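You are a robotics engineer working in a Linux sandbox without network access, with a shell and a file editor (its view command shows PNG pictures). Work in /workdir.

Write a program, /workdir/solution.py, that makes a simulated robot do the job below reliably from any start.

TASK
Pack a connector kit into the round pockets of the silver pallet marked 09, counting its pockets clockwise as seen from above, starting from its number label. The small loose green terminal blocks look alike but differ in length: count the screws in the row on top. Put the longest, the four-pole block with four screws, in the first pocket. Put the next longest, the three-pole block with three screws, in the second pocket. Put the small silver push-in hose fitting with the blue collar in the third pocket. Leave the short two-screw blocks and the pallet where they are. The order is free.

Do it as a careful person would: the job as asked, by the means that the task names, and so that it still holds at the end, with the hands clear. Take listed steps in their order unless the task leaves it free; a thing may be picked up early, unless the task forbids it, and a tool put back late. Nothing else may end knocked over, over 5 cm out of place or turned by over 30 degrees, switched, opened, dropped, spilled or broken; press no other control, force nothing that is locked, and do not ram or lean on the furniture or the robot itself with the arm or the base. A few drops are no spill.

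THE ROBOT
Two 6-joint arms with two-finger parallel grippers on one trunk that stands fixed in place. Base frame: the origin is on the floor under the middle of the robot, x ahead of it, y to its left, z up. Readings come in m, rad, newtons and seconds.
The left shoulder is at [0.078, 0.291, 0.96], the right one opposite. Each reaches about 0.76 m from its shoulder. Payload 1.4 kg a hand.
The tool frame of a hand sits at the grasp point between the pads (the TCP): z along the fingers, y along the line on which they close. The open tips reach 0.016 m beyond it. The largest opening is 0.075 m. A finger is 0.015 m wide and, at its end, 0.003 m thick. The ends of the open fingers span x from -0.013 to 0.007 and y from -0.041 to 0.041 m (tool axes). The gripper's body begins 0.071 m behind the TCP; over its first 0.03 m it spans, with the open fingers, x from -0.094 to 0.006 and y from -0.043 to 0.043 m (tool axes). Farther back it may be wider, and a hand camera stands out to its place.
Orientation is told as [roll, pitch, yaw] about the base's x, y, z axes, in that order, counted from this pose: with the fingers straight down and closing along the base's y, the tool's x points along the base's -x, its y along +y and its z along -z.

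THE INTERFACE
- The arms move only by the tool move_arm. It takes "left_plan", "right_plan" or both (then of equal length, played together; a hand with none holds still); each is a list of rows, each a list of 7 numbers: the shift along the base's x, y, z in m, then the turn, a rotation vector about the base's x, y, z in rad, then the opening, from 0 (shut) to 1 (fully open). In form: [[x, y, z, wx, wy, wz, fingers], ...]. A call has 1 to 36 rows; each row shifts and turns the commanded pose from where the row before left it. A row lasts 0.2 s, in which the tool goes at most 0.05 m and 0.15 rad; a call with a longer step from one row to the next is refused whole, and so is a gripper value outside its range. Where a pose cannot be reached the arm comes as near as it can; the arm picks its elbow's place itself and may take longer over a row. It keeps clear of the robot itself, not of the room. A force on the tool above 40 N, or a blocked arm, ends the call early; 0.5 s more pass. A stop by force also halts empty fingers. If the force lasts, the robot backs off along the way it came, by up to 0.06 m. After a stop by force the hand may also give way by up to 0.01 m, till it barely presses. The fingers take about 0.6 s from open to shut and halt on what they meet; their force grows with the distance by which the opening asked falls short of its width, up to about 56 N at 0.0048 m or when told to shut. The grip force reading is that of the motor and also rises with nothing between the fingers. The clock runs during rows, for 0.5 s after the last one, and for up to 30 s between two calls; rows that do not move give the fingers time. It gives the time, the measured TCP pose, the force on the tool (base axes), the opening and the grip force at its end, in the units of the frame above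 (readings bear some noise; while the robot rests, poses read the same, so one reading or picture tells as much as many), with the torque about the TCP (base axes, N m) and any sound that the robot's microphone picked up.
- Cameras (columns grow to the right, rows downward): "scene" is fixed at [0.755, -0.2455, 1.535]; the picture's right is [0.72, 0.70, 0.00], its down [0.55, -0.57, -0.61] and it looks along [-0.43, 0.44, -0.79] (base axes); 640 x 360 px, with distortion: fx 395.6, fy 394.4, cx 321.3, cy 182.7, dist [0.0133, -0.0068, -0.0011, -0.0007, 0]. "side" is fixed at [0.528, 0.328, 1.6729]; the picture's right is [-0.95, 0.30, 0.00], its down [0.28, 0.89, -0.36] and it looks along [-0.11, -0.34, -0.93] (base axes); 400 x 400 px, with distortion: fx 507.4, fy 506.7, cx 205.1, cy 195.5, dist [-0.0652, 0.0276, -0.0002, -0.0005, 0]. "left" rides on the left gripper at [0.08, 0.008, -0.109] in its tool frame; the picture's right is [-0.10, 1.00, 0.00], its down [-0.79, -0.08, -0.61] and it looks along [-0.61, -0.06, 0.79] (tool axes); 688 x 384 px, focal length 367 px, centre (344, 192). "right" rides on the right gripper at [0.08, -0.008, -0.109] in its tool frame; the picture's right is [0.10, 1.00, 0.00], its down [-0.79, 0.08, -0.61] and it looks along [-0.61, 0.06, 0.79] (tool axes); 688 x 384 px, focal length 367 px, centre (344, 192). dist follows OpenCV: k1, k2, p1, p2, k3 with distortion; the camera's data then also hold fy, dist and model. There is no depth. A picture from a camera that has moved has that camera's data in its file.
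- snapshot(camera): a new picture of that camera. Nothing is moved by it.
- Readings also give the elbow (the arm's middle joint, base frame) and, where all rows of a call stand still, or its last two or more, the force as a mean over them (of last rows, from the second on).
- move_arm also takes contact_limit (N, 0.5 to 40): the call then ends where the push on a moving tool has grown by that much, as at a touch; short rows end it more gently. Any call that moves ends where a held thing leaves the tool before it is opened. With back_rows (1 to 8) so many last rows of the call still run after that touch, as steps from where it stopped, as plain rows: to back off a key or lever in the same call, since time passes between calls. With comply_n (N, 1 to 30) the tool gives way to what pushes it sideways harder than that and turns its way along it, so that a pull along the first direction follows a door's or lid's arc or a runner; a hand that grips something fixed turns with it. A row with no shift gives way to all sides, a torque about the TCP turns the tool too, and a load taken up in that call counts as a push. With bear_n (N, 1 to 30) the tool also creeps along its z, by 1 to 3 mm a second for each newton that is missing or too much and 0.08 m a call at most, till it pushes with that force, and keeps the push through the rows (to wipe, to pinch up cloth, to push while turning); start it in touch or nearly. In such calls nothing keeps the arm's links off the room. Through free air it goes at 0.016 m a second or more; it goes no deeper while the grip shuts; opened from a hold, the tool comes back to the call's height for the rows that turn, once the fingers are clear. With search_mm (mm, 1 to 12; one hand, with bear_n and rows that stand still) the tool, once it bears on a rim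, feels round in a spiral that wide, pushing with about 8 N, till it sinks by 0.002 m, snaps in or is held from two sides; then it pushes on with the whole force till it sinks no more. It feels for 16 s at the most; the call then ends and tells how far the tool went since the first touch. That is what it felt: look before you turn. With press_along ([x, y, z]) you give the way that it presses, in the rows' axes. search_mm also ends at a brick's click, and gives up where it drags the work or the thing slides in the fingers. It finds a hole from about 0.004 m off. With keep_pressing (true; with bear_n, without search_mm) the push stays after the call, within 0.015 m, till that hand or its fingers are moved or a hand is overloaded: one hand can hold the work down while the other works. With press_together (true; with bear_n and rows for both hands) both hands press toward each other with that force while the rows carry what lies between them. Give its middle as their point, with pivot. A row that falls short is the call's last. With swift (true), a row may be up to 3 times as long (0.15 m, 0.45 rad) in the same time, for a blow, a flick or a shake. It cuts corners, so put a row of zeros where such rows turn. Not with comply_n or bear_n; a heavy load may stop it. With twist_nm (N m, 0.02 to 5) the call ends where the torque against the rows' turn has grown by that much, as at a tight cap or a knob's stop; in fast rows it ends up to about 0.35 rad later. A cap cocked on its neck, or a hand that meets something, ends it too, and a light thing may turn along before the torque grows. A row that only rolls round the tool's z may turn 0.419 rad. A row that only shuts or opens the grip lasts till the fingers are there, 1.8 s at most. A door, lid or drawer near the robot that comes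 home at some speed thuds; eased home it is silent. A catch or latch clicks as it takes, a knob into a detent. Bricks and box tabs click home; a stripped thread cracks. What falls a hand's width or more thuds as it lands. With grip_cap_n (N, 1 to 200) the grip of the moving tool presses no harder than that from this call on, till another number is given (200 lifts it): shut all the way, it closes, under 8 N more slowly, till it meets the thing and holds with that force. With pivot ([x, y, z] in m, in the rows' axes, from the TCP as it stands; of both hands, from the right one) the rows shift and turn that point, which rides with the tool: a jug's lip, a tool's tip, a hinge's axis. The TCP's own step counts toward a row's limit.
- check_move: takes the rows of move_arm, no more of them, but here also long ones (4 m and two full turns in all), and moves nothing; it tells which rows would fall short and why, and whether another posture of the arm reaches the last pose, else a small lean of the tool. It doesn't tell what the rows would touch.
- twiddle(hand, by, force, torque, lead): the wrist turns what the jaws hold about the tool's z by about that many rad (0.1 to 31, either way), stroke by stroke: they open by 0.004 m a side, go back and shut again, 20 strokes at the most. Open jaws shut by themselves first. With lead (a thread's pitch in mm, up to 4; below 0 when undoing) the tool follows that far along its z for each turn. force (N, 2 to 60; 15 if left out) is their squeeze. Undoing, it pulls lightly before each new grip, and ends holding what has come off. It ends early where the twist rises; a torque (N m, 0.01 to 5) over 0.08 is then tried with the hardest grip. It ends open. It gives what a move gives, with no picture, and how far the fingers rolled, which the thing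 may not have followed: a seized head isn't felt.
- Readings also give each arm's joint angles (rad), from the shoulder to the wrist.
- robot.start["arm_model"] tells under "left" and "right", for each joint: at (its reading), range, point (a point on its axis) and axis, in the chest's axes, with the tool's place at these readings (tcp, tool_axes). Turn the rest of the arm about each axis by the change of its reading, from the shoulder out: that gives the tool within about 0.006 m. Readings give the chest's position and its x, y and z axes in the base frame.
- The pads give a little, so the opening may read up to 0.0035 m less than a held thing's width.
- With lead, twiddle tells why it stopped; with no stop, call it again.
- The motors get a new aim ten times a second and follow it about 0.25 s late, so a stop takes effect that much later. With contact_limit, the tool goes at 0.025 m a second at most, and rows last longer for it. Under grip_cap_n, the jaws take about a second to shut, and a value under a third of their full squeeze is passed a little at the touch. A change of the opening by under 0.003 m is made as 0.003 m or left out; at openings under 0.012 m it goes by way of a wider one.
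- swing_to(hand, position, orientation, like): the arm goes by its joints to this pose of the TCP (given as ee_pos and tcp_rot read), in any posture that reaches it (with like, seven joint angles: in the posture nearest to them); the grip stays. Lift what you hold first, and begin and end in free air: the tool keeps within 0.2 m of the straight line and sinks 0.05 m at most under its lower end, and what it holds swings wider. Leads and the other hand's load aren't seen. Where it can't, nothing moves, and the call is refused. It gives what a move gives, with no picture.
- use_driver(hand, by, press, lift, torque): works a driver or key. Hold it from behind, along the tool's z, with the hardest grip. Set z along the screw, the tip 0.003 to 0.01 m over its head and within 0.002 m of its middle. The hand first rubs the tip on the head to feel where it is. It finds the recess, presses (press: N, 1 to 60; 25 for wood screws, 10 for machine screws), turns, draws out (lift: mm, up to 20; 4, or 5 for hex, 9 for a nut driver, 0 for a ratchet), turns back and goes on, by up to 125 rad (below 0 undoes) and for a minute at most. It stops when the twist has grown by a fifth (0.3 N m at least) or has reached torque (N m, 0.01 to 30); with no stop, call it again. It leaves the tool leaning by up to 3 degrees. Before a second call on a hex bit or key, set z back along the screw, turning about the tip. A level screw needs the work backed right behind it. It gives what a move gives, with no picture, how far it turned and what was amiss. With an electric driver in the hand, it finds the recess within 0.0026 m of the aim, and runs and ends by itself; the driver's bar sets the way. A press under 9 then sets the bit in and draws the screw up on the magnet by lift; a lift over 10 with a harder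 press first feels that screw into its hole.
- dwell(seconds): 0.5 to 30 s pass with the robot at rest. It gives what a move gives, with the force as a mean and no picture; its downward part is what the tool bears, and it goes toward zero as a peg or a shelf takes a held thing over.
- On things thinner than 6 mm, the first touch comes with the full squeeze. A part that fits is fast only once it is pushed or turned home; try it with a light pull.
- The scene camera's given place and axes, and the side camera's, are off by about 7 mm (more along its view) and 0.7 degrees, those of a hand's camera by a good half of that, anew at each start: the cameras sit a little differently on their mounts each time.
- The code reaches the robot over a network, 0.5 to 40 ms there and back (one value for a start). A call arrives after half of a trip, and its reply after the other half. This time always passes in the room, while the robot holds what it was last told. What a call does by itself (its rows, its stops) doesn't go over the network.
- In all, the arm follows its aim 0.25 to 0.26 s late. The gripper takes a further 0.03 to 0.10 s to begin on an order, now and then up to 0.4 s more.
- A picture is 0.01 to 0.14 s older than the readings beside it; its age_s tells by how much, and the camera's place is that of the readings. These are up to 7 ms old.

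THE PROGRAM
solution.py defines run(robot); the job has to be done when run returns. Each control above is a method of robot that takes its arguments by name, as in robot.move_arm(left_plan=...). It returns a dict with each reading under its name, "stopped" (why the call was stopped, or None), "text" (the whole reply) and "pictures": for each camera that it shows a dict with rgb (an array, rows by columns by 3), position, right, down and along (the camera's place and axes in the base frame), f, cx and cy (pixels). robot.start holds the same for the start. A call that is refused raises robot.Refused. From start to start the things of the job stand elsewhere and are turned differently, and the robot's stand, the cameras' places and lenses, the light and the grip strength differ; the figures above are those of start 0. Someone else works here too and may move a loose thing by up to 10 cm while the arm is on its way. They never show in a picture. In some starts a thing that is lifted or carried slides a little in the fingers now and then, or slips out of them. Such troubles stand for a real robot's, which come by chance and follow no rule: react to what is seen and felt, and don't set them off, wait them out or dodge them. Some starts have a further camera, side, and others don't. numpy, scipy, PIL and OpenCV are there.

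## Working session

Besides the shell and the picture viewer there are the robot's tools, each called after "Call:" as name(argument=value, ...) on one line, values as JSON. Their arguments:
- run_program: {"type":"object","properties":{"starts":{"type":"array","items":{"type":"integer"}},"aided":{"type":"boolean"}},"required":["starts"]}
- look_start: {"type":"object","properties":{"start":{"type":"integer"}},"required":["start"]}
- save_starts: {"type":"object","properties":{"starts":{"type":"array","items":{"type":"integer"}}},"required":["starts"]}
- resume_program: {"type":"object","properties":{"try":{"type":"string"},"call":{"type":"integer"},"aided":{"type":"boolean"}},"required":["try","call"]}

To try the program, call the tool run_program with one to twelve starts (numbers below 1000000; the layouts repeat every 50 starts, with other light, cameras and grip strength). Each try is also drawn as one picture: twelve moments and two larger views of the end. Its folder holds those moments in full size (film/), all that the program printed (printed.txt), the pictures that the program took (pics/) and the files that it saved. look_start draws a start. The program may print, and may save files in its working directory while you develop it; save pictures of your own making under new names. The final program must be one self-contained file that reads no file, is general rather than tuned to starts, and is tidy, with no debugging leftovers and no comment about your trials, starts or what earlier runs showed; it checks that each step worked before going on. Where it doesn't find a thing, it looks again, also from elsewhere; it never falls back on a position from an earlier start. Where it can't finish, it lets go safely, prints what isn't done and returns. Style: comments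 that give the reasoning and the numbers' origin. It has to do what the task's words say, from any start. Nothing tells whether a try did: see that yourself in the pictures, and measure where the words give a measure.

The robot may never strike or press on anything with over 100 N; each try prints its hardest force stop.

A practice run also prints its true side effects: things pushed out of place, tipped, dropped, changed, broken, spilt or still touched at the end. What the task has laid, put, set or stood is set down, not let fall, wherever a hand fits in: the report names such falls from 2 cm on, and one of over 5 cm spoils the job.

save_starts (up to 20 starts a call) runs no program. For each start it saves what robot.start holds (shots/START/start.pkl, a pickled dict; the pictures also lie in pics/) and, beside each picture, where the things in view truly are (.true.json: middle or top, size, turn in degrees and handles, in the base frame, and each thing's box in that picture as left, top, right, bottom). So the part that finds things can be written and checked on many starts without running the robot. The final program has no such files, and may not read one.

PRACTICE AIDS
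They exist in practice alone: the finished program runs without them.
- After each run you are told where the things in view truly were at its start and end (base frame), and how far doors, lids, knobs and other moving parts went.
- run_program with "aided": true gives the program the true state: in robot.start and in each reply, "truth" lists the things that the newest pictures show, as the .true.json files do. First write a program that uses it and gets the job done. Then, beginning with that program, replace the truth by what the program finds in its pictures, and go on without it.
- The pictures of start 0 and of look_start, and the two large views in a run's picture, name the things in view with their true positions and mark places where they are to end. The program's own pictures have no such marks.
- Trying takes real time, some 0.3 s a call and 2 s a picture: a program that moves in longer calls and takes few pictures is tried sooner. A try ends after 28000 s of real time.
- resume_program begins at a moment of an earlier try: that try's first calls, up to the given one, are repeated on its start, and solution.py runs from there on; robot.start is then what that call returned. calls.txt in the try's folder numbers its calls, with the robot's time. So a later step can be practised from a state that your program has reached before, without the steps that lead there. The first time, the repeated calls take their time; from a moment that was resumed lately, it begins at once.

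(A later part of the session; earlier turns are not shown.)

```bash
cd /workdir && cat src/h_job.py
```

```text
# --------------------------------------------------------------------- the job

SIGHT = np.array([-0.40, 0.0, 0.9165])  # tool frame: from the camera to what shows just beyond the fingertips
# Points to look at in a search, for the left arm; the right one has them mirrored.
# A view takes in some 0.2 m ahead and 0.6 m across.
SEARCH_POINTS = [[(0.52, 0.14), (0.64, 0.14), (0.72, 0.06), (0.56, -0.02)],
                 [(0.39, 0.08), (0.39, 0.28), (0.54, 0.30), (0.72, 0.24)]]
# Spare reach, finger room and margin: a plan has the first of these that allows one.
# The hand comes down within 3 mm, so the last is the least that is safe.
ALLOWANCES = [(SPARE_REACH, 0.009, 0.005), (0.006, 0.009, 0.005), (0.006, 0.005, 0.002)]
# From a pocket's middle: how far the longest block fits inside the rim with its end, and with its flank, ahead.
CENTRED, INSIDE = 0.008, 0.012
MOVED_BY = 0.12  # someone may move a part by 0.1 m, and a far sighting is 0.02 m off
MAX_STEPS = 30  # a kit takes at most six moves; the rest is for setbacks


class GiveUp(Exception):
    """The job can't be finished."""


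class Job:
    def __init__(self, robot):
        self.belief = Belief()
        self.world = World(self.belief)
        self.arms = {hand: Arm(robot, self.belief, hand) for hand in HANDS}
        self.failed_grips = []
        self.planners = [Planner(self.world, self.arms, self.failed_grips, *allowance) for allowance in ALLOWANCES]
        self.parked = set()
        self.calibrated = set()
        self.lost = set()  # parts that a whole search didn't find
        self.started_afresh = False
        self.held = None  # (part, grip) while a hand holds something

    # ---- getting about

    def travel(self, arm, goal, height=0.025):
        """A held part goes low, so that it would not fall far."""
        if self.held:
            part, grip = self.held
            arm.follow(self.world.route(arm, goal, 0.012, grip.load(part)), CARRYING)
        else:
            arm.follow(self.world.route(arm, goal, height), FAST)

    def park(self, hand):
        """Takes a hand high and to its own side, out of the other arm's way."""
        if hand not in self.parked:
            self.travel(self.arms[hand], np.array([0.30, 0.47 * SIDE[hand], 1.0, 0.6 * SIDE[hand], 0.2, 0]))
            self.parked.add(hand)

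    def use(self, hand):
        """Only one arm is out at a time."""
        for other in set(HANDS) - {hand}:
            self.park(other)
        self.parked.discard(hand)
        return self.arms[hand]

    def hands_by_readiness(self):
        return sorted(HANDS, key=lambda hand: hand in self.parked)

    def viewpoint(self, hand, point, distance, swing):
        """Where to see point from: as steeply as the arm's reach allows, from farther off or less aside if need be."""
        distances = [away for away in distance * 1.1 ** np.arange(12) if away < 0.55]
        for share, away, pitch in itertools.product((1, 0.5, 0), distances, np.radians(np.arange(6, 43, 3))):
            yaw = heading(hand, point) + share * swing
            pose = np.r_[point - tool_axes(yaw, pitch) @ (MOUNT[hand][0] + away * SIGHT), yaw, pitch, 0]
            if (self.arms[hand].reaches(pose, SPARE_REACH)
                    and self.world.clearance(hand, pose, FULL_GAP, 0.015) > 0.025):
                return pose
        raise Setback(f"the {hand} arm can't look there")

    def look(self, hand, point, distance, swing=0.0):
        pose = self.viewpoint(hand, point, distance, swing)
        arm = self.use(hand)
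        self.travel(arm, pose)
        if not self.held:
            arm.set_gap(FULL_GAP)
        view = arm.snapshot()
        if not arm.sighted:
            arm.sighted = sight_fingers(self.belief, view)
        return view

    def search_views(self, z, distance):
        """Each arm looks at a few points in its turn; the second round is from another angle."""
        hands = self.hands_by_readiness()
        for swing, points, hand in itertools.product((0.0, 0.4), SEARCH_POINTS, hands):
            for x, y in points:
                yield self.look(hand, np.array([x, y * SIDE[hand], z]), distance, swing * SIDE[hand])

    # ---- finding the pallet

    def look_at_pallet(self, hand, distance, swing=0.0):
        return self.look(hand, np.r_[self.world.pallet[:2], PALLET_TOP], distance, swing)

    def adopt_pallet(self, view):
        """Takes the pallet from this view, if three rims and the label are plain to see."""
        trial = copy.deepcopy(self.belief)
        trial.restart("pallet", guess_pallet(trial.camera(view)))
        if sight_pallet(trial, view) < 80:
            return False
        evidence = label_evidence(trial.camera(view), trial["pallet"])
        if abs(evidence) < 0.25:
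            return False
        trial.mean[trial.SLOTS["pallet"][2]] += np.pi * (evidence < 0)
        self.belief.mean, self.belief.cov = trial.mean, trial.cov
        return True

    def find_pallet(self):
        for view in self.search_views(PALLET_TOP, 0.42):
            for swing in (0.0, 0.3):
                guess = guess_pallet(self.belief.camera(view))
                view = self.look(view.hand, np.r_[guess[:2], PALLET_TOP], 0.33, swing)
                if self.adopt_pallet(view):
                    return
        raise GiveUp("the pallet was not found")

    def survey_pallet(self, hand):
        """A view of the whole pallet, which is sought anew if it isn't where it was."""
        for distance, swing in ((0.28, 0.0), (0.36, 0.3)):
            view = self.look_at_pallet(hand, distance, swing)
            if sight_pallet(self.belief, view) or self.adopt_pallet(view):
                return view
        self.find_pallet()
        return self.look_at_pallet(hand, 0.28)

    def calibrate(self):
        """Views of the pallet from several sides give each arm's errors to about a millimetre."""
        if not self.calibrated:
            self.find_pallet()
        for hand in [hand for hand in self.hands_by_readiness() if hand not in self.calibrated]:
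            for distance, swing in ((0.34, 0.0), (0.27, 0.45), (0.27, -0.45), (0.22, 0.0)):
                view = self.look_at_pallet(hand, distance, swing)
                if sight_pallet(self.belief, view):
                    self.world.take_in(view)
            self.calibrated.add(hand)

    # ---- finding parts

    def take_in(self, view):
        sight_pallet(self.belief, view)
        return self.world.take_in(view)

    def recount(self, block):
        """Looks at a block afresh, from up to three sides, until the count of its screws is sure."""
        for swing in (0.0, 0.5, -0.5):
            self.world.forget(block)
            seen = self.take_in(self.look(nearer_hand(block.pose), block.middle, 0.25, swing))
            block = next((part for part in seen if np.linalg.norm(part.place - block.place) < 0.025), None)
            if block is None or block.is_sure:
                return

    def find_part(self, name):
        """Looks over the bench, from one place after the other, until such a part shows."""
        views, counted = self.search_views(BENCH_Z, 0.33), []
        while not self.world.named(name):
            # From afar, or partly hidden, a block may have been taken for a shorter one.
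            blocks = [part for part in self.world.parts if name != "fitting" and part.shape.colour == "green"
                      and all(np.linalg.norm(part.place - spot) > 0.03 for spot in counted)]
            if blocks:
                block = max(blocks, key=lambda part: (part.shape.size[1], not part.is_sure))
                counted.append(block.place)
                self.recount(block)
            elif view := next(views, None):
                self.take_in(view)
            else:
                self.lost.add(name)
                return

    def examine(self, hand, part):
        """Confirms a part close up and measures it from two sides; gives it as seen now."""
        name, first, measured = part.shape.name, part.place, None
        for swing in (0.35, -0.35, 0.0, 0.7, -0.7):
            # What is not yet known to be a loose part may stand among tall things.
            view = self.look(hand, part.middle, 0.20 if part.is_sure else 0.25, swing * SIDE[hand])
            sight_pallet(self.belief, view)
            if part is measured and sight_part(self.belief, view, part):
                return part
            again = [other for other in self.world.take_in(view)
                     if other.shape.name == name and np.linalg.norm(other.place - first) < MOVED_BY]
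            if again:
                self.world.forget(part)
                part = min(again, key=lambda other: np.linalg.norm(other.place - part.place))
                if part.is_sure:
                    measured = part
                    self.belief.restart("part", part.pose)
                    sight_part(self.belief, view, part)
            elif part not in self.world.parts:
                break
        if part is measured and part in self.world.parts:
            return part  # a neighbour spoilt all other views
        # One that turned up elsewhere stays on the list: the other hand may have a better view of it.
        if np.linalg.norm(part.place - first) < 0.03:
            self.world.forget(part)
            if not part.is_sure:
                self.world.decoys.append(part)
        raise Setback(f"the {name} is not where it seemed to be")

    # ---- handling parts

    def track(self, arm, part):
        """Measures the part again from where the hand is; False if it doesn't show."""
        view = arm.snapshot()
        return sight_part(self.belief, view, part) or shows_in_place(self.belief.camera(view), part)

    def pick(self, part, move):
        """Goes down in stages, each aimed by a fresh picture, and lifts the part."""
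        grip, arm, name = move.grip, self.arms[move.hand], part.shape.name
        arm.set_gap(move.gap)
        self.travel(arm, raised(grip.pose_at(part), HOVER), 0.010)
        for stage, height in enumerate((0.016, 0.007, 0.001)):
            # Lower down, the fingers and the things behind may hide the part.
            if not self.track(arm, part) and stage == 0:
                raise Setback(f"the {name} is not where it was")
            arm.approach(raised(grip.pose_at(part), height))
        goal = grip.pose_at(part)
        arm.lower_to(goal)
        pose = arm.pose
        if (abs(seen_from(pose[[0, 1, 3]], goal)) > 0.005).any() or pose[2] > goal[2] + 0.004:
            raise Setback(f"the hand did not get to the {name}")
        self.world.forget(part)
        self.held = part, replace(grip, ahead=seen_from(pose[[0, 1, 3]], part.pose)[0], height=pose[2] - part.floor)
        arm.set_gap(0.0)
        self.check_hold()
        arm.follow([raised(arm.pose, 0.014)], SLOW)
        self.check_hold()

    def draw_in(self, part, slide):
        """Slides a part nearer; the next look tells how far it came along."""
        arm = self.use(slide.hand)
        arm.set_gap(SLIDE_GAP)
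        self.travel(arm, raised(slide.pose_at(part), HOVER), 0.010)
        for height in (0.012, 0.002):
            if not self.track(arm, part):
                raise Setback(f"the {part.shape.name} is not where it was")
            arm.approach(raised(slide.pose_at(part), height))
        pressed = raised(slide.pose_at(part), -SLIDE_PRESS)
        arm.approach(pressed)
        arm.follow([shifted(pressed, slide.step)], SLOW)
        part.pose = part.pose + slide.step
        arm.follow([raised(arm.pose, HOVER)], SLOW)

    def is_holding(self):
        """The pads give by up to 3.5 mm. A pole more or less is 5 mm, so this also checks the count."""
        grip = self.held[1]
        return grip.least_width - 0.004 < self.arms[grip.hand].gap < grip.width + 0.003

    def check_hold(self):
        if not self.is_holding():
            raise Setback(f"the {self.held[0].shape.name} is not in the fingers")

    def put(self, move):
        """Carries the held part to its place, and sets it down there."""
        part, grip = self.held
        arm, place = self.arms[grip.hand], move.place
        self.travel(arm, raised(grip.pose(place, move.yaw), 0.018))
        self.check_hold()
        if place[2] == POCKET_FLOOR:
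            # From so low the far rims show as black bands, so nothing dark is masked.
            if not sight_pallet(self.belief, arm.snapshot(), Camera.clear_field):
                if not sight_pallet(self.belief, self.look_at_pallet(grip.hand, 0.20)):
                    raise Setback("the pallet is not where it was")
            place = self.world.pocket(part.shape.name)
        self.set_down(grip.pose(place, move.yaw))

    def set_down(self, pose):
        arm = self.arms[self.held[1].hand]
        if arm.pose[2] > pose[2] + 0.03:
            self.travel(arm, raised(pose, 0.018))
        # The height is known to some 3 mm, and a block that is let go from 2 mm up may tip over. So
        # the hand feels for the floor, and as that drives it 2 mm outward, it aims so much nearer.
        pose = shifted(pose, rot_z(heading(arm.hand, pose)) @ [-0.002, 0, 0])
        for height in (0.010, 0.004, 0.0):
            arm.approach(raised(pose, height))
        arm.lower_to(pose, beyond=0.008)
        self.release()

    def release(self):
        """Opens a little, notes where the part should now be, and leaves upward."""
        part, grip = self.held
        arm = self.arms[grip.hand]
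        self.held = None
        pose = arm.pose
        part.pose = np.r_[place_points(np.array([grip.ahead, 0, 0]), pose[[0, 1, 3]])[:2], pose[3] - grip.twist]
        part.floor = floor_at(self.world.pallet, part.pose)
        self.world.parts.append(part)
        arm.set_gap(max(grip.width, arm.gap) + LET_GO)
        arm.follow([raised(arm.pose, HOVER)], SLOW)

    def look_into_pocket(self, hand, shape, limit):
        """Counts a part as packed only if it shows within limit of its pocket's middle."""
        self.world.packed.pop(shape.name, None)
        for swing in (0.0, 0.5, -0.5):
            view = self.look(hand, self.world.pocket(shape.name) + 0.01 * UP, 0.21, swing)
            sight_pallet(self.belief, view)
            offset = self.world.pocket_offset(view, shape)
            if offset is not None and offset < limit:
                self.world.count_as_packed(shape)
            self.world.take_in(view)
            if shape.name in self.world.packed:
                return
        raise Setback(f"the {shape.name} is not well inside its pocket")

    def recover(self):
        """After a setback: puts back what is still held, and gets the hand up and clear."""
        if self.held:
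            part, grip = self.held
            arm = self.arms[grip.hand]
            with contextlib.suppress(Setback):
                arm.send([arm.aim] * 3)  # time for the fingers to shut, if they are empty
                if arm.gap > 0.005:
                    self.travel(arm, raised(grip.pose_at(part), 0.014))
                    self.set_down(grip.pose_at(part))
            if self.held:
                self.release()
        for hand in set(HANDS) - self.parked:
            self.arms[hand].follow([raised(self.arms[hand].pose, HOVER)], SLOW)

    # ---- the whole

    def missing(self):
        """Parts not seen in their pockets. Far pockets come first: the camera would hang over the near ones."""
        pockets = {name: self.world.pocket(name) for name in KIT if name not in self.world.packed}
        return sorted(pockets, key=lambda name: -reach(nearer_hand(pockets[name]), pockets[name]))

    def plan(self, part, hands):
        """A move, or else a slide, with the widest allowance that gives one."""
        moves = (planner.best(part, hands) for planner in self.planners)
        slides = (planner.slide(part) for planner in self.planners if nearer_hand(part.pose) in hands)
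        return next(filter(None, itertools.chain(moves, slides)), None)

    def step(self):
        """Takes one part to its pocket, or to where it is easier to get."""
        for name in self.missing():
            if name not in self.lost:
                self.find_part(name)
        for name in self.missing():
            for part in self.world.named(name):
                plan = self.plan(part, HANDS)
                if plan or not part.is_sure:
                    return self.handle(part, plan.hand if plan else nearer_hand(part.pose))
        reason = "what is left was not found" if self.lost else "no arm has a clear way to what is left"
        if self.started_afresh:
            raise GiveUp(reason)
        # A dead end may come from a mistaken sighting, so all of them are made anew once.
        self.world.parts, self.world.decoys, self.lost, self.started_afresh = [], [], set(), True
        raise Setback(reason)

    def handle(self, part, hand):
        """Has a close look at a part, and then moves it as that look allows."""
        pocket = self.world.pocket(part.shape.name)
        try:
            part = self.examine(hand, part)
        except Setback:
            if not part.is_sure or np.linalg.norm(part.place - pocket) > POCKET_RADIUS:
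                raise
            # Against a green board a block has no outline to grip it by, so it is left if it will do.
            return self.look_into_pocket(hand, part.shape, INSIDE)
        if np.linalg.norm(part.place - pocket) < CENTRED:
            return self.world.count_as_packed(part.shape)
        plan = self.plan(part, [hand])
        if isinstance(plan, Slide):
            self.draw_in(part, plan)
        elif plan:
            self.transfer(part, plan)

    def transfer(self, part, move):
        attempt = move.hand, move.grip.pose_at(part)
        try:
            self.pick(part, move)
            self.put(move)
        except Setback:
            self.failed_grips.append(attempt)
            raise
        if move.place[2] == POCKET_FLOOR:
            self.look_into_pocket(move.hand, part.shape, CENTRED)
        self.lost.clear()  # this part may have hidden them

    def check_kit(self):
        """A last look at the whole pallet, in case something was moved meanwhile."""
        hand = nearer_hand(self.world.pallet)
        view = self.survey_pallet(hand)
        offsets = {shape: self.world.pocket_offset(view, shape) for shape in self.world.packed.values()}
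        for shape, offset in offsets.items():
            if offset is None or offset > INSIDE:
                self.look_into_pocket(hand, shape, INSIDE)

    def pack(self):
        shaken = False
        for _ in range(MAX_STEPS):
            try:
                if shaken:
                    self.recover()
                    if self.calibrated:
                        self.world.take_in(self.survey_pallet(self.hands_by_readiness()[0]))
                    shaken = False
                self.calibrate()
                if not self.missing():
                    return self.check_kit()
                self.step()
            except Setback as setback:
                print(f"Setback: {setback}.")
                shaken = True
        raise GiveUp("there were too many setbacks")

    def withdraw(self):
        """Leaves nothing in the hands, and both of them clear."""
        if self.held:
            with contextlib.suppress(Setback):
                self.recover()
        for hand in HANDS * 2:
            with contextlib.suppress(Setback):
                self.park(hand)


def run(robot):
    job = Job(robot)
    try:
        job.pack()
        print("The kit is packed.")
    except GiveUp as reason:
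        print(f"Not done, as {reason}. Not packed: {', '.join(job.missing()) or 'nothing, but not checked'}.")
    finally:
        job.withdraw()
```

```bash
cd /workdir && sed -n 165,260p runs/028_start121/log.txt | cut -c1-150; echo -----; cat runs/028_start129/printed.txt; grep -n "app\|LOW\|PLAN\|gap" runs/028_start129/log.txt | cut -c1-150 | head -70
```

```text
 183.9 SNAP 105 right four[513.  41. 818.] thre[496. -90. 787.] push[502. 183. 821.] conv[507. 103. 797.]
 183.9  pallet True 57/65 s=5.2 [510.2  86.  332.3]
 183.9  seen thr(488,-116,-5°,0,d20) | kept two(734,9,35°,0,d36) two(566,-209,0°,0,d21)
 183.9  part True s=0.4 e=0.23 n=24 bias=-0.3 thr(488,-116,-5°,0,d20) rel [14.8 -5.8 76.3]
 186.9 r to [ 476.9 -115.1  859.9   43.4    6.     0. ] err [-0.4  0.9 -3.5 -0.1  0.   0.2]
 186.9 SNAP 107 right four[513.  41. 818.] thre[496. -90. 787.] push[502. 183. 821.] conv[507. 103. 797.]
 186.9  pallet True 21/26 s=1.1 [510.3  86.  332.3]
 186.9  part True s=1.5 e=0.35 n=24 bias=-0.1 thr(489,-115,-4°,0,d20) rel [ 7.6 -9.2 76.6]
 186.9 PLAN 0.012 0.009 thr(489,-115,-4°,0,d20) ['right'] ('right', 'cost 3.0 pitch 20 twist 0', array([451.9,  49.8, 811. ]))
 190.2 r gap 33.2 -> 34.7 z 858.1
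 193.3 r to [ 485.9 -114.5  830.1   -4.4   20.     0. ] err [-1.6  1.6 -2.6  0.3 -0.3 -0.2]
 193.3 SNAP 110 right four[513.  41. 818.] thre[496. -90. 787.] push[502. 183. 821.] conv[507. 103. 797.]
 193.3  part True s=1.3 e=0.25 n=24 bias=-0.2 thr(489,-114,-4°,0,d20) rel [ 4.1 -2.2 47.9]
 194.9 r   app [ 485.8 -114.1  818.1] err [1.1 2.6 6.8]
 194.9 SNAP 112 right four[513.  41. 818.] thre[562. -19. 787.] push[502. 183. 821.] conv[507. 103. 797.]
 194.9  part False s=61.1 e=3.21 n=24 bias=-6.5 thr(489,-114,-4°,0,d20) rel [ 1.9 -3.4 45. ]
 196.9 r   app [ 485.8 -114.1  809.1] err [1.3 1.5 5.1]
 196.9 SNAP 114 right four[513.  41. 818.] thre[562. -19. 787.] push[502. 183. 821.] conv[507. 103. 797.]
 196.9  part False s=55.0 e=3.95 n=17 bias=-3.0 thr(489,-114,-4°,0,d20) rel [ 1.5 -2.2 34.4]
 198.5 r   app [ 485.8 -114.1  803.1] err [-0.7  0.1  0.5]
 199.6 r   LOW [ 485.8 -114.1  802.1] err [-0.9  0.1  1.6] [-0.2  1.1  0.5]
 202.3 r gap 0.0 -> 0.0 z 803.2
 204.8 r gap 23.2 -> 22.9 z 803.2
 207.3 r to [ 484.4 -115.2  831.2   -4.4   21.     0.4] err [ 1.2  0.1 -1.1  0.1 -0.3 -0.3]
 209.8 r to [ 485.6 -115.1  858.1   -4.3   20.6    0. ] err [ 1.   0.6 -1.9  0.  -0.4 -0.2]
 209.8 RECOVERED
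 213.3 r to [442.5  38.4 940.4  40.6  21.    0. ] err [ 1.4  0.7 -0.1 -0.1  0.3  0.2]
 214.9 SNAP 124 right four[513.  41. 818.] thre[562. -19. 787.] push[502. 183. 821.] conv[507. 103. 797.]
 214.9  pallet True 118/122 s=2.3 [510.3  86.2 332.3]
 214.9  seen fou?(682,155,-95°,0,d44) | kept two(734,9,35°,0,d36) two(566,-209,0°,0,d21) thr(488,-116,-4°,0,d20)
 214.9 PLAN 0.012 0.009 thr(488,-116,-4°,0,d20) ('left', 'right') ('right', 'cost 3.2 pitch 26 twist 0', array([452.,  50., 811.]))
 218.6 r to [ 480.  -108.   859.9    3.3    6.     0. ] err [-2.3 -0.5 -2.4  0.1 -1.  -0.4]
 218.6 SNAP 126 right four[513.  41. 818.] thre[562. -19. 787.] push[502. 183. 821.] conv[507. 103. 797.]
 218.6  pallet True 62/69 s=3.5 [510.3  86.1 332.3]
 218.6  seen two(563,-208,0°,0,d26) thr(558,-48,-5°,0,d26) | kept two(734,9,35°,0,d36) fou?(682,155,-95°,0,d44)
 218.6  part True s=0.5 e=0.17 n=24 bias=-0.4 thr(558,-48,-4°,0,d26) rel [83.3 54.3 78. ]
 222.1 r to [534.2 -61.3 855.4  46.9  21.    0. ] err [ 6.  -0.1  0.8 -0.2  0.9 -0.4]
 222.1 SNAP 128 right four[513.  41. 818.] thre[562. -19. 787.] push[502. 183. 821.] conv[507. 103. 797.]
 222.1  pallet True 40/63 s=3.8 [510.2  86.  332.2]
 222.1  part True s=1.8 e=0.29 n=24 bias=-0.5 thr(559,-47,-4°,0,d26) rel [22.4 -6.1 76.7]
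 222.1 PLAN 0.012 0.009 thr(559,-47,-4°,0,d26) ['right'] ('right', 'cost 3.1 pitch 24 twist 0', array([451.8,  49.8, 811. ]))
 225.3 r gap 33.2 -> 34.7 z 856.8
 228.5 r to [555.4 -47.2 830.1  -4.1  24.    0. ] err [ 1.4  0.8  0.  -0.1 -0.  -0.2]
 228.5 SNAP 131 right four[513.  41. 818.] thre[562. -19. 787.] push[502. 183. 821.] conv[507. 103. 797.]
 228.5  part True s=3.0 e=0.33 n=24 bias=-0.6 thr(560,-46,-4°,0,d26) rel [ 3.2  0.  49.8]
 230.3 r   app [556.5 -45.8 818.1] err [-0.9 -0.5 -0.1]
 230.3 SNAP 133 right four[513.  41. 818.] thre[562. -19. 787.] push[502. 183. 821.] conv[507. 103. 797.]
 230.3  part True s=1.9 e=0.28 n=24 bias=-0.7 thr(560,-46,-3°,0,d26) rel [ 4.8  0.3 38.3]
 231.9 r   app [557.  -45.3 809.1] err [0.7 0.4 2.3]
 231.9 SNAP 135 right four[513.  41. 818.] thre[562. -19. 787.] push[502. 183. 821.] conv[507. 103. 797.]
 231.9  part True s=1.5 e=0.31 n=24 bias=-0.8 thr(561,-45,-3°,0,d26) rel [ 2.9 -1.  31.8]
 233.5 r   app [557.2 -45.  803.1] err [ 0.   0.8 -0.2]
 234.7 r   LOW [557.2 -45.  802.1] err [-0.9  0.2  0. ] [-0.7 -0.4 -0.4]
 236.8 r gap 0.0 -> 14.6 z 801.2
 238.5 r to [556.2 -44.9 815.2  -4.2  23.6  -0.5] err [2.7 1.5 8.6 0.1 0.6 0.4]
 243.4 r to [448.7  47.  851.1  41.8  24.    0. ] err [-0.2  0.3 -4.   0.  -0.3 -0.2]
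 243.4 SNAP 141 right four[513.  41. 818.] thre[451.  70. 831.] push[502. 183. 821.] conv[507. 103. 797.]
 243.4  pallet True 55/69 s=3.1 [510.2  85.8 332.3]
 244.8 r   app [447.1  45.5 843.1] err [-1.  -0.3 -1.5]
 246.1 r   app [447.1  45.5 837.1] err [-0.8  1.   3.7]
 247.4 r   app [447.1  45.5 833.1] err [2.1 0.8 7.6]
 248.8 r   app [447.1  45.5 836.7] err [-0.4  0.8 -2.8]
 250.1 r   app [447.1  45.5 829.9] err [1.  0.9 3.4]
 251.4 r   LOW [447.1  45.5 833.1] err [-0.8  0.9  0.3] [ 0.1 -0.1  0.1]
 252.7 r gap 23.2 -> 23.6 z 833.5
 255.2 r to [446.4  45.9 861.5  41.9  24.    0. ] err [ 0.3  1.6 -1.3  0.3 -0.1  0.3]
 257.2 r to [427.7  38.8 899.6  41.7  15.    0. ] err [ 1.   0.4 -0.3 -0.   0.2 -0.1]
 258.5 SNAP 152 right four[513.  41. 818.] thre[447.  69. 818.] push[502. 183. 821.] conv[507. 103. 797.]
 258.5  pallet True 116/121 s=1.7 [510.2  85.9 332.2]
 258.5  pocket three-pole block 1.9
 258.5  seen | kept two(734,9,35°,0,d36) fou?(682,155,-95°,0,d44) two(563,-208,0°,0,d26)
 266.0 r to [ 300.  -470.  1000.   -34.4   11.5    0. ] err [ 1.5  1.4 -1.3  0.3 -0.3  0.1]
 271.7 l to [457.5 102.1 954.8 -25.4   9.    0. ] err [-1.2 -1.1  1.3 -0.1 -0.6 -0.2]
 271.7 SNAP 155 left four[513.  41. 818.] thre[447.  69. 818.] push[502. 183. 821.] conv[507. 103. 797.]
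 271.7  pallet True 130/130 s=0.8 [510.2  85.9 332.2]
 271.7  pocket four-pole block 0.6
 271.7  pocket fitting 3.7
 271.7  pocket three-pole block 3.7
 277.7 l to [ 300.   470.  1000.    34.4   11.5    0. ] err [ 0.4 -1.7 -0.4 -0.1 -0.6 -0.1]
-----
Setback: the hand did not get to the four-pole block.
The kit is packed.
VERDICT four 1.1/818/90 thre 1.2/818/90 push 4.9/821/0
t=293.7 calls=164 pics=46 cpu=15
43:  44.5 PLAN 0.012 0.009 fit(655,-93,5°,0,d41) ('left', 'right') ('right', 'cost 7.5 pitch 38 twist 14', array([480., -15., 780.]))
52:  53.0 PLAN 0.012 0.009 fit(649,-94,5°,0,d24) ['right'] ('right', 'cost 7.5 pitch 38 twist 14', array([480., -15., 780.]))
53:  56.8 r gap 30.4 -> 30.0 z 852.8
57:  60.5 r   app [644.1 -95.7 817.5] err [-1.8  0.6 -6.5]
60:  61.7 r   app [644.2 -95.9 808.5] err [-1.1  1.   3. ]
63:  63.3 r   app [644.2 -95.9 802.5] err [0.3 1.1 2.1]
64:  64.4 r   app [644.2 -95.9 801.5] err [1.7 1.  2.3]
65:  65.5 r   app [644.2 -95.9 801.5] err [3.3 1.  2.1]
66:  66.8 r   LOW [644.2 -95.9 801.5] err [ 1.1  1.1 -0.9] [-0.4  0.4 -0. ]
67:  69.0 r gap 0.0 -> 12.7 z 799.7
70:  76.9 r   app [474.  -16.  810.6] err [-1.   0.   3.6]
71:  78.4 r   app [474.  -16.  804.6] err [1.2 1.9 9.5]
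72:  80.2 r   app [474.  -16.  800.6] err [-1.1 -0.1 -1.2]
73:  81.5 r   app [474.  -16.  795.4] err [0.5 1.2 3.8]
74:  82.8 r   LOW [474.  -16.  800.6] err [ 0.4  1.1 -1. ] [0.3 0.4 0.3]
75:  84.3 r gap 20.4 -> 20.4 z 800.0
77:  86.8 PLAN 0.012 0.009 fit(479,-15,-15°,0,d24) ('left', 'right') ('left', 'cost 3.1 pitch 24 twist -22', array([594.3, 148.7, 811. ]))
88: 103.2 PLAN 0.012 0.009 fit(481,-15,-95°,0,d20) ['left'] ('left', 'cost 3.1 pitch 24 twist 58', array([594. , 149.2, 811. ]))
89: 106.6 l gap 30.4 -> 30.0 z 860.7
93: 110.1 l   app [478.  -12.7 818.1] err [ 0.3 -1.1  4.5]
96: 111.8 l   app [477.9 -12.7 809.1] err [ 1.1 -1.4  5.9]
99: 113.6 l   app [477.9 -12.8 803.1] err [ 1.6 -1.2  4.7]
100: 114.9 l   app [477.9 -12.8 803.8] err [-1.3 -1.2 -1.8]
101: 116.0 l   LOW [477.9 -12.8 802.1] err [-1.3 -1.3  0.2] [-0.1  1.   0.2]
102: 118.6 l gap 0.0 -> 11.4 z 800.0
107: 126.5 l   app [587.7 150.9 843.2] err [ 0.6  1.8 -0.7]
108: 127.9 l   app [587.7 150.9 837.2] err [-0.8  1.5 -0.3]
109: 129.2 l   app [587.7 150.9 833.2] err [-0.2  1.6  1.1]
110: 130.5 l   app [587.7 150.9 830.3] err [2.  0.6 4.3]
111: 131.8 l   LOW [587.7 150.9 833.2] err [-0.1  0.3  2.9] [ 0.5 -0.2  0. ]
112: 133.1 l gap 20.4 -> 20.4 z 837.6
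119: 138.7 PLAN 0.012 0.009 fou(629,-11,0°,0,d24) ('left', 'right') ('right', 'cost 5.6 pitch 44 twist 0', array([461. , 115.4, 811. ]))
130: 156.8 PLAN 0.012 0.009 fou(630,-7,-1°,0,d20) ['right'] ('right', 'cost 5.8 pitch 44 twist 5', array([461. , 115.4, 811. ]))
131: 159.6 r gap 39.8 -> 40.0 z 842.9
135: 164.4 r   app [624.3  -7.6 816.9] err [-2.   0.9  2.2]
138: 166.0 r   app [624.7  -7.5 807.9] err [-2.3  1.1 -3.5]
141: 167.2 r   app [625.2  -7.4 801.9] err [-0.3  2.3 -0.1]
142: 168.3 r   LOW [625.2  -7.4 800.9] err [2.  3.3 4.6] [ 0.2 -0.  -0.1]
149: 176.7 PLAN 0.012 0.009 fou(631,-7,-1°,0,d20) ('left', 'right') ('left', 'cost 6.2 pitch 46 twist -5', array([460.9, 115.3, 811. ]))
159: 195.0 PLAN 0.012 0.009 fou(629,-9,1°,0,d21) ['left'] ('left', 'cost 6.2 pitch 46 twist -5', array([461. , 115.2, 811. ]))
160: 197.7 l gap 39.8 -> 39.5 z 844.1
164: 202.4 l   app [622.5  -9.  816.7] err [ 0.3 -0.4  3.7]
167: 204.2 l   app [623.   -9.3 807.7] err [-0.7  0.   1.2]
170: 205.6 l   app [623.3  -9.4 801.7] err [-3.   1.2 -6.7]
171: 206.7 l   LOW [623.3  -9.4 800.7] err [-1.8  0.5 -3.5] [ 0.  -0.5  0.3]
172: 209.0 l gap 0.0 -> 19.8 z 796.4
177: 218.8 l   app [452.1 119.2 838.2] err [-1.5  1.   2.1]
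178: 220.3 l   app [452.1 119.2 832.2] err [2.3 1.  6.4]
179: 221.8 l   app [452.1 119.2 828.2] err [-0.   0.6 -1.1]
180: 223.1 l   app [452.1 119.2 823.1] err [2.9 0.8 3.6]
181: 224.4 l   LOW [452.1 119.2 828.2] err [ 2.8  0.9 -0.8] [0.2 1.9 0.1]
182: 225.7 l gap 29.8 -> 29.6 z 825.8
189: 233.3 PLAN 0.012 0.009 thr(541,10,0°,0,d28) ('left', 'right') ('left', 'cost 3.2 pitch 26 twist 0', array([481.1, 181.8, 811. ]))
199: 239.4 PLAN 0.012 0.009 thr(541,10,1°,0,d21) ['left'] ('left', 'cost 3.2 pitch 26 twist 0', array([481.3, 181.6, 811. ]))
200: 243.1 l gap 33.2 -> 32.5 z 872.0
204: 248.0 l   app [537.4  10.2 818.1] err [-1.6  0.2 -2.2]
207: 249.4 l   app [537.4  10.4 809.1] err [-1.3 -0.5  1.2]
210: 250.7 l   app [537.5  10.4 803.1] err [ 0.7 -1.9  2.8]
211: 252.1 l   app [537.5  10.4 802.1] err [-0.3 -1.5 -3.5]
212: 253.2 l   LOW [537.5  10.4 802.1] err [-0.8 -0.8 -3.6] [ 0.  -0.2  0.4]
213: 255.3 l gap 0.0 -> 14.8 z 798.1
218: 263.2 l   app [474.9 183.6 839.5] err [-0.7  0.   1. ]
219: 264.6 l   app [474.9 183.6 833.5] err [1.4 0.2 5.5]
220: 266.1 l   app [474.9 183.6 829.5] err [1.5 0.3 4.4]
221: 267.4 l   app [474.9 183.6 829.9] err [-0.1  0.2 -0.1]
222: 268.7 l   app [474.9 183.6 825.8] err [1.5 0.3 2.1]
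223: 270.0 l   app [474.9 183.6 823.9] err [3.4 0.  3.6]
224: 271.5 l   LOW [474.9 183.6 829.5] err [ 3.5  0.  -1.2] [0.1 1.9 0. ]
225: 272.8 l gap 23.2 -> 22.7 z 826.7
```

```bash
cd /workdir && cp -r src src_ctx7 && ./build.sh final && wc -l solution.py && cat src/a_geom.py src/b_things.py src/c_belief.py
```

```text
1706 solution.py
"""Packs a connector kit into the pockets of the pallet.

The four-pole block, the three-pole block and the hose fitting go into the first,
second and third pocket, counted clockwise from the pallet's number label.

The parts are 10 to 20 mm long and the arms' readings miss by as much, so all is
aimed by the hand cameras, which see a part and the fingers in one picture:

1. Find the pallet by its four rims and its label. Views of the rims from several
   sides also tell each arm's errors.
2. Search the bench for a part, and confirm it close up by its outline and screws.
3. Plan a grip that suits both the part's place and its pocket. Where one arm
   can't do both, the part is passed on over a free spot, or first slid nearer.
4. Pick it up, check its width between the fingers, set it down in its pocket and
   look whether it lies there.

A step that fails raises Setback: the hand puts down what it holds, and the job
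goes on from a fresh look.
"""
import contextlib
import copy
import itertools
from dataclasses import dataclass, replace

import cv2
import numpy as np
from scipy.linalg import block_diag
from scipy.ndimage import map_coordinates
from scipy.spatial.transform import Rotation

# ------------------------------------------------------------------ the robot
# Lengths in m, angles in rad, base frame unless said otherwise.

HANDS = ("left", "right")
SIDE = {"left": 1.0, "right": -1.0}
UP = np.array([0.0, 0.0, 1.0])
DOWN = np.diag([-1.0, 1.0, -1.0])  # tool axes at roll = pitch = yaw = 0
FULL_GAP = 0.075

# Link sizes, read off robot.start["arm_model"]; both arms are alike.
SHOULDER_OUT, UPPER_ARM, WRIST_LINK = 0.020, 0.264, 0.074
FOREARM = np.array([-0.060, 0.0, 0.245])
WRIST_TO_TCP = np.array([0.044, 0.0, 0.1663])
FOREARM_LENGTH = np.linalg.norm(FOREARM)
STRAIGHT_ELBOW = np.arctan2(-FOREARM[0], FOREARM[2])
# Joint ranges less a margin for the servos' lag. The elbow stays 0.27 rad
# short of straight, where the arm could no longer correct its reach.
JOINT_LOW = np.array([-1.6, -1.3, STRAIGHT_ELBOW + 0.27, -1.45, -1.2, -1.95])
JOINT_HIGH = np.array([1.6, 1.95, 2.75, 1.48, 1.2, 1.95])


def turn(vector):
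    return cv2.Rodrigues(np.asarray(vector, float))[0]


def rotvec(matrix):
    return Rotation.from_matrix(matrix).as_rotvec()


def rot_x(angle):
    c, s = np.cos(angle), np.sin(angle)
    return np.array([[1, 0, 0], [0, c, -s], [0, s, c]])


def rot_y(angle):
    c, s = np.cos(angle), np.sin(angle)
    return np.array([[c, 0, s], [0, 1, 0], [-s, 0, c]])


def rot_z(angle):
    c, s = np.cos(angle), np.sin(angle)
    return np.array([[c, -s, 0], [s, c, 0], [0, 0, 1]])


def wrap(angle, period=2 * np.pi):
    return (angle + period / 2) % period - period / 2


def tool_axes(yaw, pitch, bank=0.0):
    """Fingers leaning forward by pitch toward the heading yaw; without bank, they close level."""
    return rot_z(yaw) @ rot_x(bank) @ rot_y(-pitch) @ DOWN


def arm_root(hand):
    return np.array([0.06, 0.3 * SIDE[hand], 0.96])


def heading(hand, point):
    away = np.asarray(point)[:2] - arm_root(hand)[:2]
    return np.arctan2(away[1], away[0])


def reach(hand, point):
    return np.linalg.norm(np.asarray(point)[:2] - arm_root(hand)[:2])


def nearer_hand(point):
    return min(HANDS, key=lambda hand: reach(hand, point))


def forward(hand, q):
    """TCP and tool axes for the angles base, shoulder, elbow, wrist pitch, yaw, roll."""
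    base = rot_z(q[0])
    upper = base @ rot_y(q[1])
    lower = upper @ rot_y(q[2])
    wrist = lower @ rot_y(q[3])
    axes = wrist @ rot_x(-q[4]) @ rot_z(q[5])
    point = (arm_root(hand) + SHOULDER_OUT * base[:, 0] + UPPER_ARM * upper[:, 2]
             + lower @ FOREARM + WRIST_LINK * wrist[:, 2] + axes @ WRIST_TO_TCP)
    return point, axes


def inverse(hand, point, axes, least_elbow=STRAIGHT_ELBOW):
    """Closed-form inverse of forward(). Beyond reach, the wrist falls short toward the shoulder."""
    wrist = point - axes @ WRIST_TO_TCP - arm_root(hand)
    base = np.arctan2(wrist[1], wrist[0])
    local = rot_z(-base) @ axes
    lean = np.arctan2(local[0, 2], local[2, 2]) % (2 * np.pi)
    out = np.hypot(wrist[0], wrist[1]) - SHOULDER_OUT - WRIST_LINK * np.sin(lean)
    up = wrist[2] - WRIST_LINK * np.cos(lean)
    cosine = (out**2 + up**2 - UPPER_ARM**2 - FOREARM_LENGTH**2) / (2 * UPPER_ARM * FOREARM_LENGTH)
    bend = max(np.arccos(np.clip(cosine, -1, 1)), least_elbow - STRAIGHT_ELBOW)
    shoulder = np.arctan2(out, up) - np.arctan2(FOREARM_LENGTH * np.sin(bend),
                                                UPPER_ARM + FOREARM_LENGTH * np.cos(bend))
    elbow = bend + STRAIGHT_ELBOW
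    yaw = np.arcsin(np.clip(local[1, 2], -1, 1))
    rest = (rot_y(lean) @ rot_x(-yaw)).T @ local
    return np.array([base, shoulder, elbow, lean - shoulder - elbow, yaw, np.arctan2(rest[1, 0], rest[0, 0])])


def nominal_mount(hand):
    """The hand camera's place and axes (right, down, along) in the tool frame, as specified."""
    s = SIDE[hand]
    axes = [[-0.0975 * s, -0.7870, -0.6092], [0.9952, -0.0771 * s, -0.0597 * s], [0, -0.6121, 0.7908]]
    return np.array([0.080, 0.008 * s, -0.110]), Rotation.from_matrix(axes).as_matrix()


MOUNT = {hand: nominal_mount(hand) for hand in HANDS}


# ----------------------------------------------------------------- the things
# Sizes were measured in calibrated pictures of the hand cameras.

BENCH_Z, BASE_TOP, PALLET_TOP, POCKET_FLOOR = 0.780, 0.800, 0.815, 0.811
WORK_AREA = np.array([[0.30, -0.45], [0.85, 0.45]])  # what the arms reach of the bench

# Pallet frame: origin amid the four pockets, x toward the number label. Seen
# from above, clockwise leads from +x to -y, which gives the pockets' order.
POCKETS = np.array([[1, -1], [-1, -1], [-1, 1], [1, 1]]) * [0.0348, 0.0592]
POCKET_RADIUS = 0.021
LABEL = np.array([[0.046, -0.017], [0.054, 0.023]])  # corners of the print on the label
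TOP_PLATE = np.array([0.058, 0.085])  # half sizes
PALLET_BASE = np.array([[-0.064, -0.101], [0.068, 0.086]])  # corners of the black base

POLE_PITCH, BLOCK_DEPTH, BLOCK_HEIGHT = 0.00508, 0.0135, 0.014  # the green body, without pins
PINS = 0.0045  # what pins and screw heads add to the depth
SCREW_ROW = 0.0018  # the row on top lies this far off the middle
FITTING_LENGTH, FITTING_RADIUS, COLLAR_RADIUS, COLLAR_LENGTH = 0.020, 0.0062, 0.0055, 0.003

KIT = {"four-pole block": 0, "three-pole block": 1, "fitting": 2}  # and the index of its pocket


def place_points(points, pose, floor=0.0):
    """Points of a thing that stands at pose (x, y, yaw) on that floor."""
    return points @ rot_z(pose[2]).T + [pose[0], pose[1], floor]


def seen_from(pose, xy):
    """Bench positions in the frame of a thing at pose (x, y, yaw)."""
    return (np.asarray(xy)[..., :2] - pose[:2]) @ rot_z(pose[2])[:2, :2]


def circle(radius, count):
    angle = np.arange(count) * 2 * np.pi / count
    return radius * np.c_[np.cos(angle), np.sin(angle), np.zeros(count)]


def box(low, high):
    return np.array(list(itertools.product(*zip(low, high))), float)


@dataclass(frozen=True, eq=False)
class Shape:
    """One way for a part to rest. Its origin lies on the floor, under its middle."""
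    name: str
    colour: str
    painted: np.ndarray  # corners of the coloured body
    size: tuple  # along x, y, z; it is best gripped across y
    poles: int = 0  # screws that show on top
    fallen: bool = False

    @property
    def radius(self):
        return np.hypot(*self.size[:2]) / 2


def all_shapes():
    shapes = []
    for poles, name in ((2, "two-pole block"), (3, "three-pole block"), (4, "four-pole block")):
        length = poles * POLE_PITCH
        x, y = BLOCK_DEPTH / 2, length / 2
        # On the side away from the pins, the last 4.5 mm are undercut by 4 mm.
        flat = np.vstack([box([-x, -y, 0], [x - 0.0045, y, BLOCK_HEIGHT]),
                          box([-x, -y, 0.004], [x, y, BLOCK_HEIGHT])])
        shapes.append(Shape(name, "green", flat, (BLOCK_DEPTH + PINS, length, BLOCK_HEIGHT), poles))
        for size in ((BLOCK_HEIGHT, length, BLOCK_DEPTH), (BLOCK_DEPTH, BLOCK_HEIGHT, length)):
            corners = box([-size[0] / 2, -size[1] / 2, 0], [size[0] / 2, size[1] / 2, size[2]])
            shapes.append(Shape(name, "green", corners, size, fallen=True))
    width = 2 * FITTING_RADIUS
    collar = np.vstack([circle(COLLAR_RADIUS, 24) + UP * (FITTING_LENGTH - back) for back in (0, COLLAR_LENGTH)])
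    lying = (collar - UP * FITTING_LENGTH / 2) @ rot_y(np.pi / 2).T + UP * FITTING_RADIUS
    shapes.append(Shape("fitting", "blue", collar, (width, width, FITTING_LENGTH)))
    shapes.append(Shape("fitting", "blue", lying, (FITTING_LENGTH, width, width), fallen=True))
    return shapes


SHAPES = all_shapes()


@dataclass(eq=False)
class Part:
    """A loose part as last seen."""
    shape: Shape
    pose: np.ndarray  # x, y, yaw
    floor: float
    distance: float  # of the camera that saw it
    whole: bool  # nothing hid it
    lead: float = 0.0  # px by which it fits better than any part of another name

    @property
    def place(self):
        return np.r_[self.pose[:2], self.floor]

    @property
    def middle(self):
        return self.place + UP * self.shape.size[2] / 2

    @property
    def is_sure(self):
        """From 0.3 m a pole is 6 px long; a wrong count then leads by under 0.3 px, a right one by about 1."""
        return self.whole and self.distance < 0.3 and self.lead > 0.35

    @property
    def doubt(self):
        """Ranks sightings, the best first."""
        return not self.is_sure, not self.whole, self.distance

    @property
    def is_round(self):
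        return self.shape.name == "fitting" and not self.shape.fallen


# A finger's silhouette in the tool frame, in mm, with y counted from the pad:
# down the outer edge on the camera's side, round the tip, up the inner back edge.
FINGER_EDGE = 1e-3 * np.array([
    [5.5, 23.2, -50.5], [5.5, 20.5, -43.5], [5.5, 17.5, -36.5], [5.5, 14.5, -29.5], [5.5, 11.5, -22.5],
    [5.5, 8.9, -16.5], [5.5, 6.9, -10.5], [5.5, 6.0, -5.5], [5.5, 5.1, -0.5], [5.5, 4.2, 4.5],
    [5.5, 3.4, 8.5], [5.5, 2.8, 12.0], [5.5, 1.0, 13.3], [-7.1, -0.1, 12.0], [-9.9, -0.2, 8.5],
    [-13.2, -0.2, 4.5], [-17.4, -0.2, -0.5], [-21.7, 0.0, -5.5], [-26.3, 0.3, -10.5],
    [-31.8, 0.7, -16.5], [-37.3, 1.1, -22.5], [-43.7, 1.6, -29.5]])
FINGER_TIP = 12  # index of the tip in FINGER_EDGE


def both_fingers(points, gap):
    points = points + [0, gap / 2, 0]
    return np.array([points, points * [1, -1, 1]])


# ------------------------------------------------- pictures and what they tell
# The readings miss the true hand by up to 20 mm and 4 degrees. Nearly all of
# that is a constant offset in each joint and in the camera's mount, so one
# Kalman filter learns these 12 errors per arm along with the places of the
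# pallet and of the part in work.

JOINT_ERROR = [0.015, 0.012, 0.012, 0.040, 0.020, 0.030]  # standard deviations
MOUNT_ERROR = [0.004, 0.003, 0.0045, 0.006, 0.006, 0.006]
VIEW_SLOP = [0.0007] * 3 + [0.002] * 3  # what that model leaves unexplained in a picture
EDGE_BIAS = 0.8  # px; blur makes all outlines of a picture a little too wide or too narrow
BASE_PLAY = 0.0026  # backlash of the base joint, to each side
GRIPPER_ROW = 315  # the gripper's body fills the picture below this row


class View:
    """A hand camera's picture and the state of the arm that took it."""

    def __init__(self, hand, picture, play, gap):
        self.hand, self.gap = hand, gap
        self.focal = picture["f"]
        self.centre = np.array([picture["cx"], picture["cy"]]) - 0.5
        frame = np.column_stack([picture["right"], picture["down"], picture["along"]])
        axes = Rotation.from_matrix(frame).as_matrix() @ MOUNT[hand][1].T
        self.q = inverse(hand, picture["position"] - axes @ MOUNT[hand][0], axes)
        self.q[0] -= play

        rgb = picture["rgb"].astype(np.float32)
        self.gray = np.log(rgb.mean(2) + 8)
        # The brighter half of any picture is bare gray bench, so it gives the white point.
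        rgb = cv2.GaussianBlur(rgb, (0, 0), 0.6)
        pixels = rgb[:GRIPPER_ROW:4, ::4].reshape(-1, 3)
        bright = pixels[pixels.mean(1) >= np.percentile(pixels.mean(1), 60)]
        bright = bright[bright.max(1) <= max(250, np.percentile(bright.max(1), 20))] + 1
        white = np.median(bright / bright.mean(1, keepdims=True), axis=0)
        red, green, blue = np.moveaxis(np.log(rgb / white + 0.08 * np.median(bright)), 2, 0)
        # Scaled so that the parts' plastic reads about 1; the bench stays under 0.25.
        self.colour = {"green": (green - (red + blue) / 2 - abs(red - blue) / 4) / 0.28,
                       "blue": (blue - np.maximum(red, green)) / 0.45}


class Camera:
    """Where a view was taken from, given an arm's 12 errors."""

    def __init__(self, view, errors, slop=np.zeros(6)):
        self.view = view
        place, axes = MOUNT[view.hand]
        self.mount = place + errors[6:9], turn(errors[9:12]) @ axes
        tcp, tool = forward(view.hand, view.q + errors[:6])
        self.place = tcp + tool @ self.mount[0] + slop[:3]
        self.axes = turn(slop[3:]) @ tool @ self.mount[1]

    def project(self, points, on_tool=False):
        place, axes = self.mount if on_tool else (self.place, self.axes)
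        local = (points - place) @ axes
        return local[..., :2] / np.maximum(local[..., 2:], 0.01) * self.view.focal + self.view.centre

    def hit(self, pixel, z):
        """The point at height z that shows at this pixel; far off if the ray doesn't sink."""
        ray = self.axes @ np.r_[(pixel - self.view.centre) / self.view.focal, 1]
        return self.place + ray * (z - self.place[2]) / min(ray[2], -1e-3)

    def clear_field(self):
        """1 where the picture shows the room, 0 on and near the gripper and the border."""
        clear = np.zeros(self.view.gray.shape, np.uint8)
        clear[:GRIPPER_ROW] = 1
        roots = np.array([[-0.080, 0.002, -0.068], [0.006, 0.034, -0.075]])
        for finger in both_fingers(np.vstack([FINGER_EDGE, roots]), self.view.gap):
            cv2.fillPoly(clear, [self.project(finger, on_tool=True).round().astype(np.int32)], 0)
        return cv2.erode(clear, np.ones((7, 7), np.uint8), borderValue=0).astype(np.float32)


def sample(image, pixels):
    """Interpolated values; 0 outside the picture."""
    return map_coordinates(image, [pixels[..., 1], pixels[..., 0]], order=1)


class Belief:
    """Mean and covariance of both arms' errors and of two poses (x, y, yaw)."""
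    SLOTS = {"left": np.arange(12), "right": np.arange(12, 24),
             "pallet": np.arange(24, 27), "part": np.arange(27, 30)}

    def __init__(self):
        self.mean = np.zeros(30)
        self.cov = np.diag(np.r_[(JOINT_ERROR + MOUNT_ERROR) * 2, np.ones(6)] ** 2)

    def __getitem__(self, name):
        return self.mean[self.SLOTS[name]]

    def camera(self, view):
        return Camera(view, self[view.hand])

    def restart(self, name, pose):
        """Take pose as a mere guess, good to 3 cm and 0.1 rad."""
        slot = self.SLOTS[name]
        self.mean[slot] = pose
        self.cov[slot, :] = self.cov[:, slot] = 0
        self.cov[slot, slot] = np.array([0.03, 0.03, 0.1]) ** 2

    def drift(self, hand, travel):
        """The offsets change a little with posture, so recent pictures count for more."""
        slot = self.SLOTS[hand][:6]
        self.cov[slot, slot] += 0.0015**2 * abs(travel)

    def accept(self, fit):
        """Carry a finished fit over to all that is correlated with it."""
        slot, size = fit.slot, len(fit.slot)
        prior = self.cov[np.ix_(slot, slot)]
        gain = np.linalg.solve(prior, self.cov[slot]).T
        self.mean += gain @ (fit.values[:size] - self.mean[slot])
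        self.cov += gain @ (fit.cov[:size, :size] - prior) @ gain.T
        self.cov = (self.cov + self.cov.T) / 2


class Fit:
    """Fits one arm's errors and one thing's pose to one view, with the belief as prior.

    A model is a function of (camera, the thing's pose, edge bias in px).
    """

    def __init__(self, belief, view, name):
        self.view = view
        self.slot = np.r_[belief.SLOTS[view.hand], belief.SLOTS[name]]
        self.prior = np.r_[belief.mean[self.slot], np.zeros(7)]
        self.cov = block_diag(belief.cov[np.ix_(self.slot, self.slot)], np.diag(np.r_[VIEW_SLOP, EDGE_BIAS] ** 2))
        self.root = np.linalg.cholesky(self.cov)
        self.shift = np.zeros(len(self.prior))  # from the prior, in standard deviations

    @property
    def values(self):
        return self.prior + self.root @ self.shift

    @property
    def surprise(self):
        return np.linalg.norm(self.shift)

    def evaluate(self, model, shift=None):
        values = self.values if shift is None else self.prior + self.root @ shift
        return model(Camera(self.view, values[:12], values[15:21]), values[12:15], values[21])

    def solve(self, misfit, rounds):
        """Gauss-Newton on a misfit in standard deviations; Cauchy weights mute outliers."""
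        unit = np.eye(len(self.shift))
        for _ in range(rounds):
            error = self.evaluate(misfit)
            slope = np.array([self.evaluate(misfit, self.shift + 1e-4 * step) - error for step in unit]) / 1e-4
            weighted = slope / (1 + (error / max(1.0, 2 * np.median(abs(error)))) ** 2)
            information = unit + weighted @ slope.T
            self.shift = self.shift - np.linalg.solve(information, self.shift + weighted @ error)
        self.cov = self.root @ np.linalg.solve(information, self.root.T)
        return self.evaluate(misfit)
```

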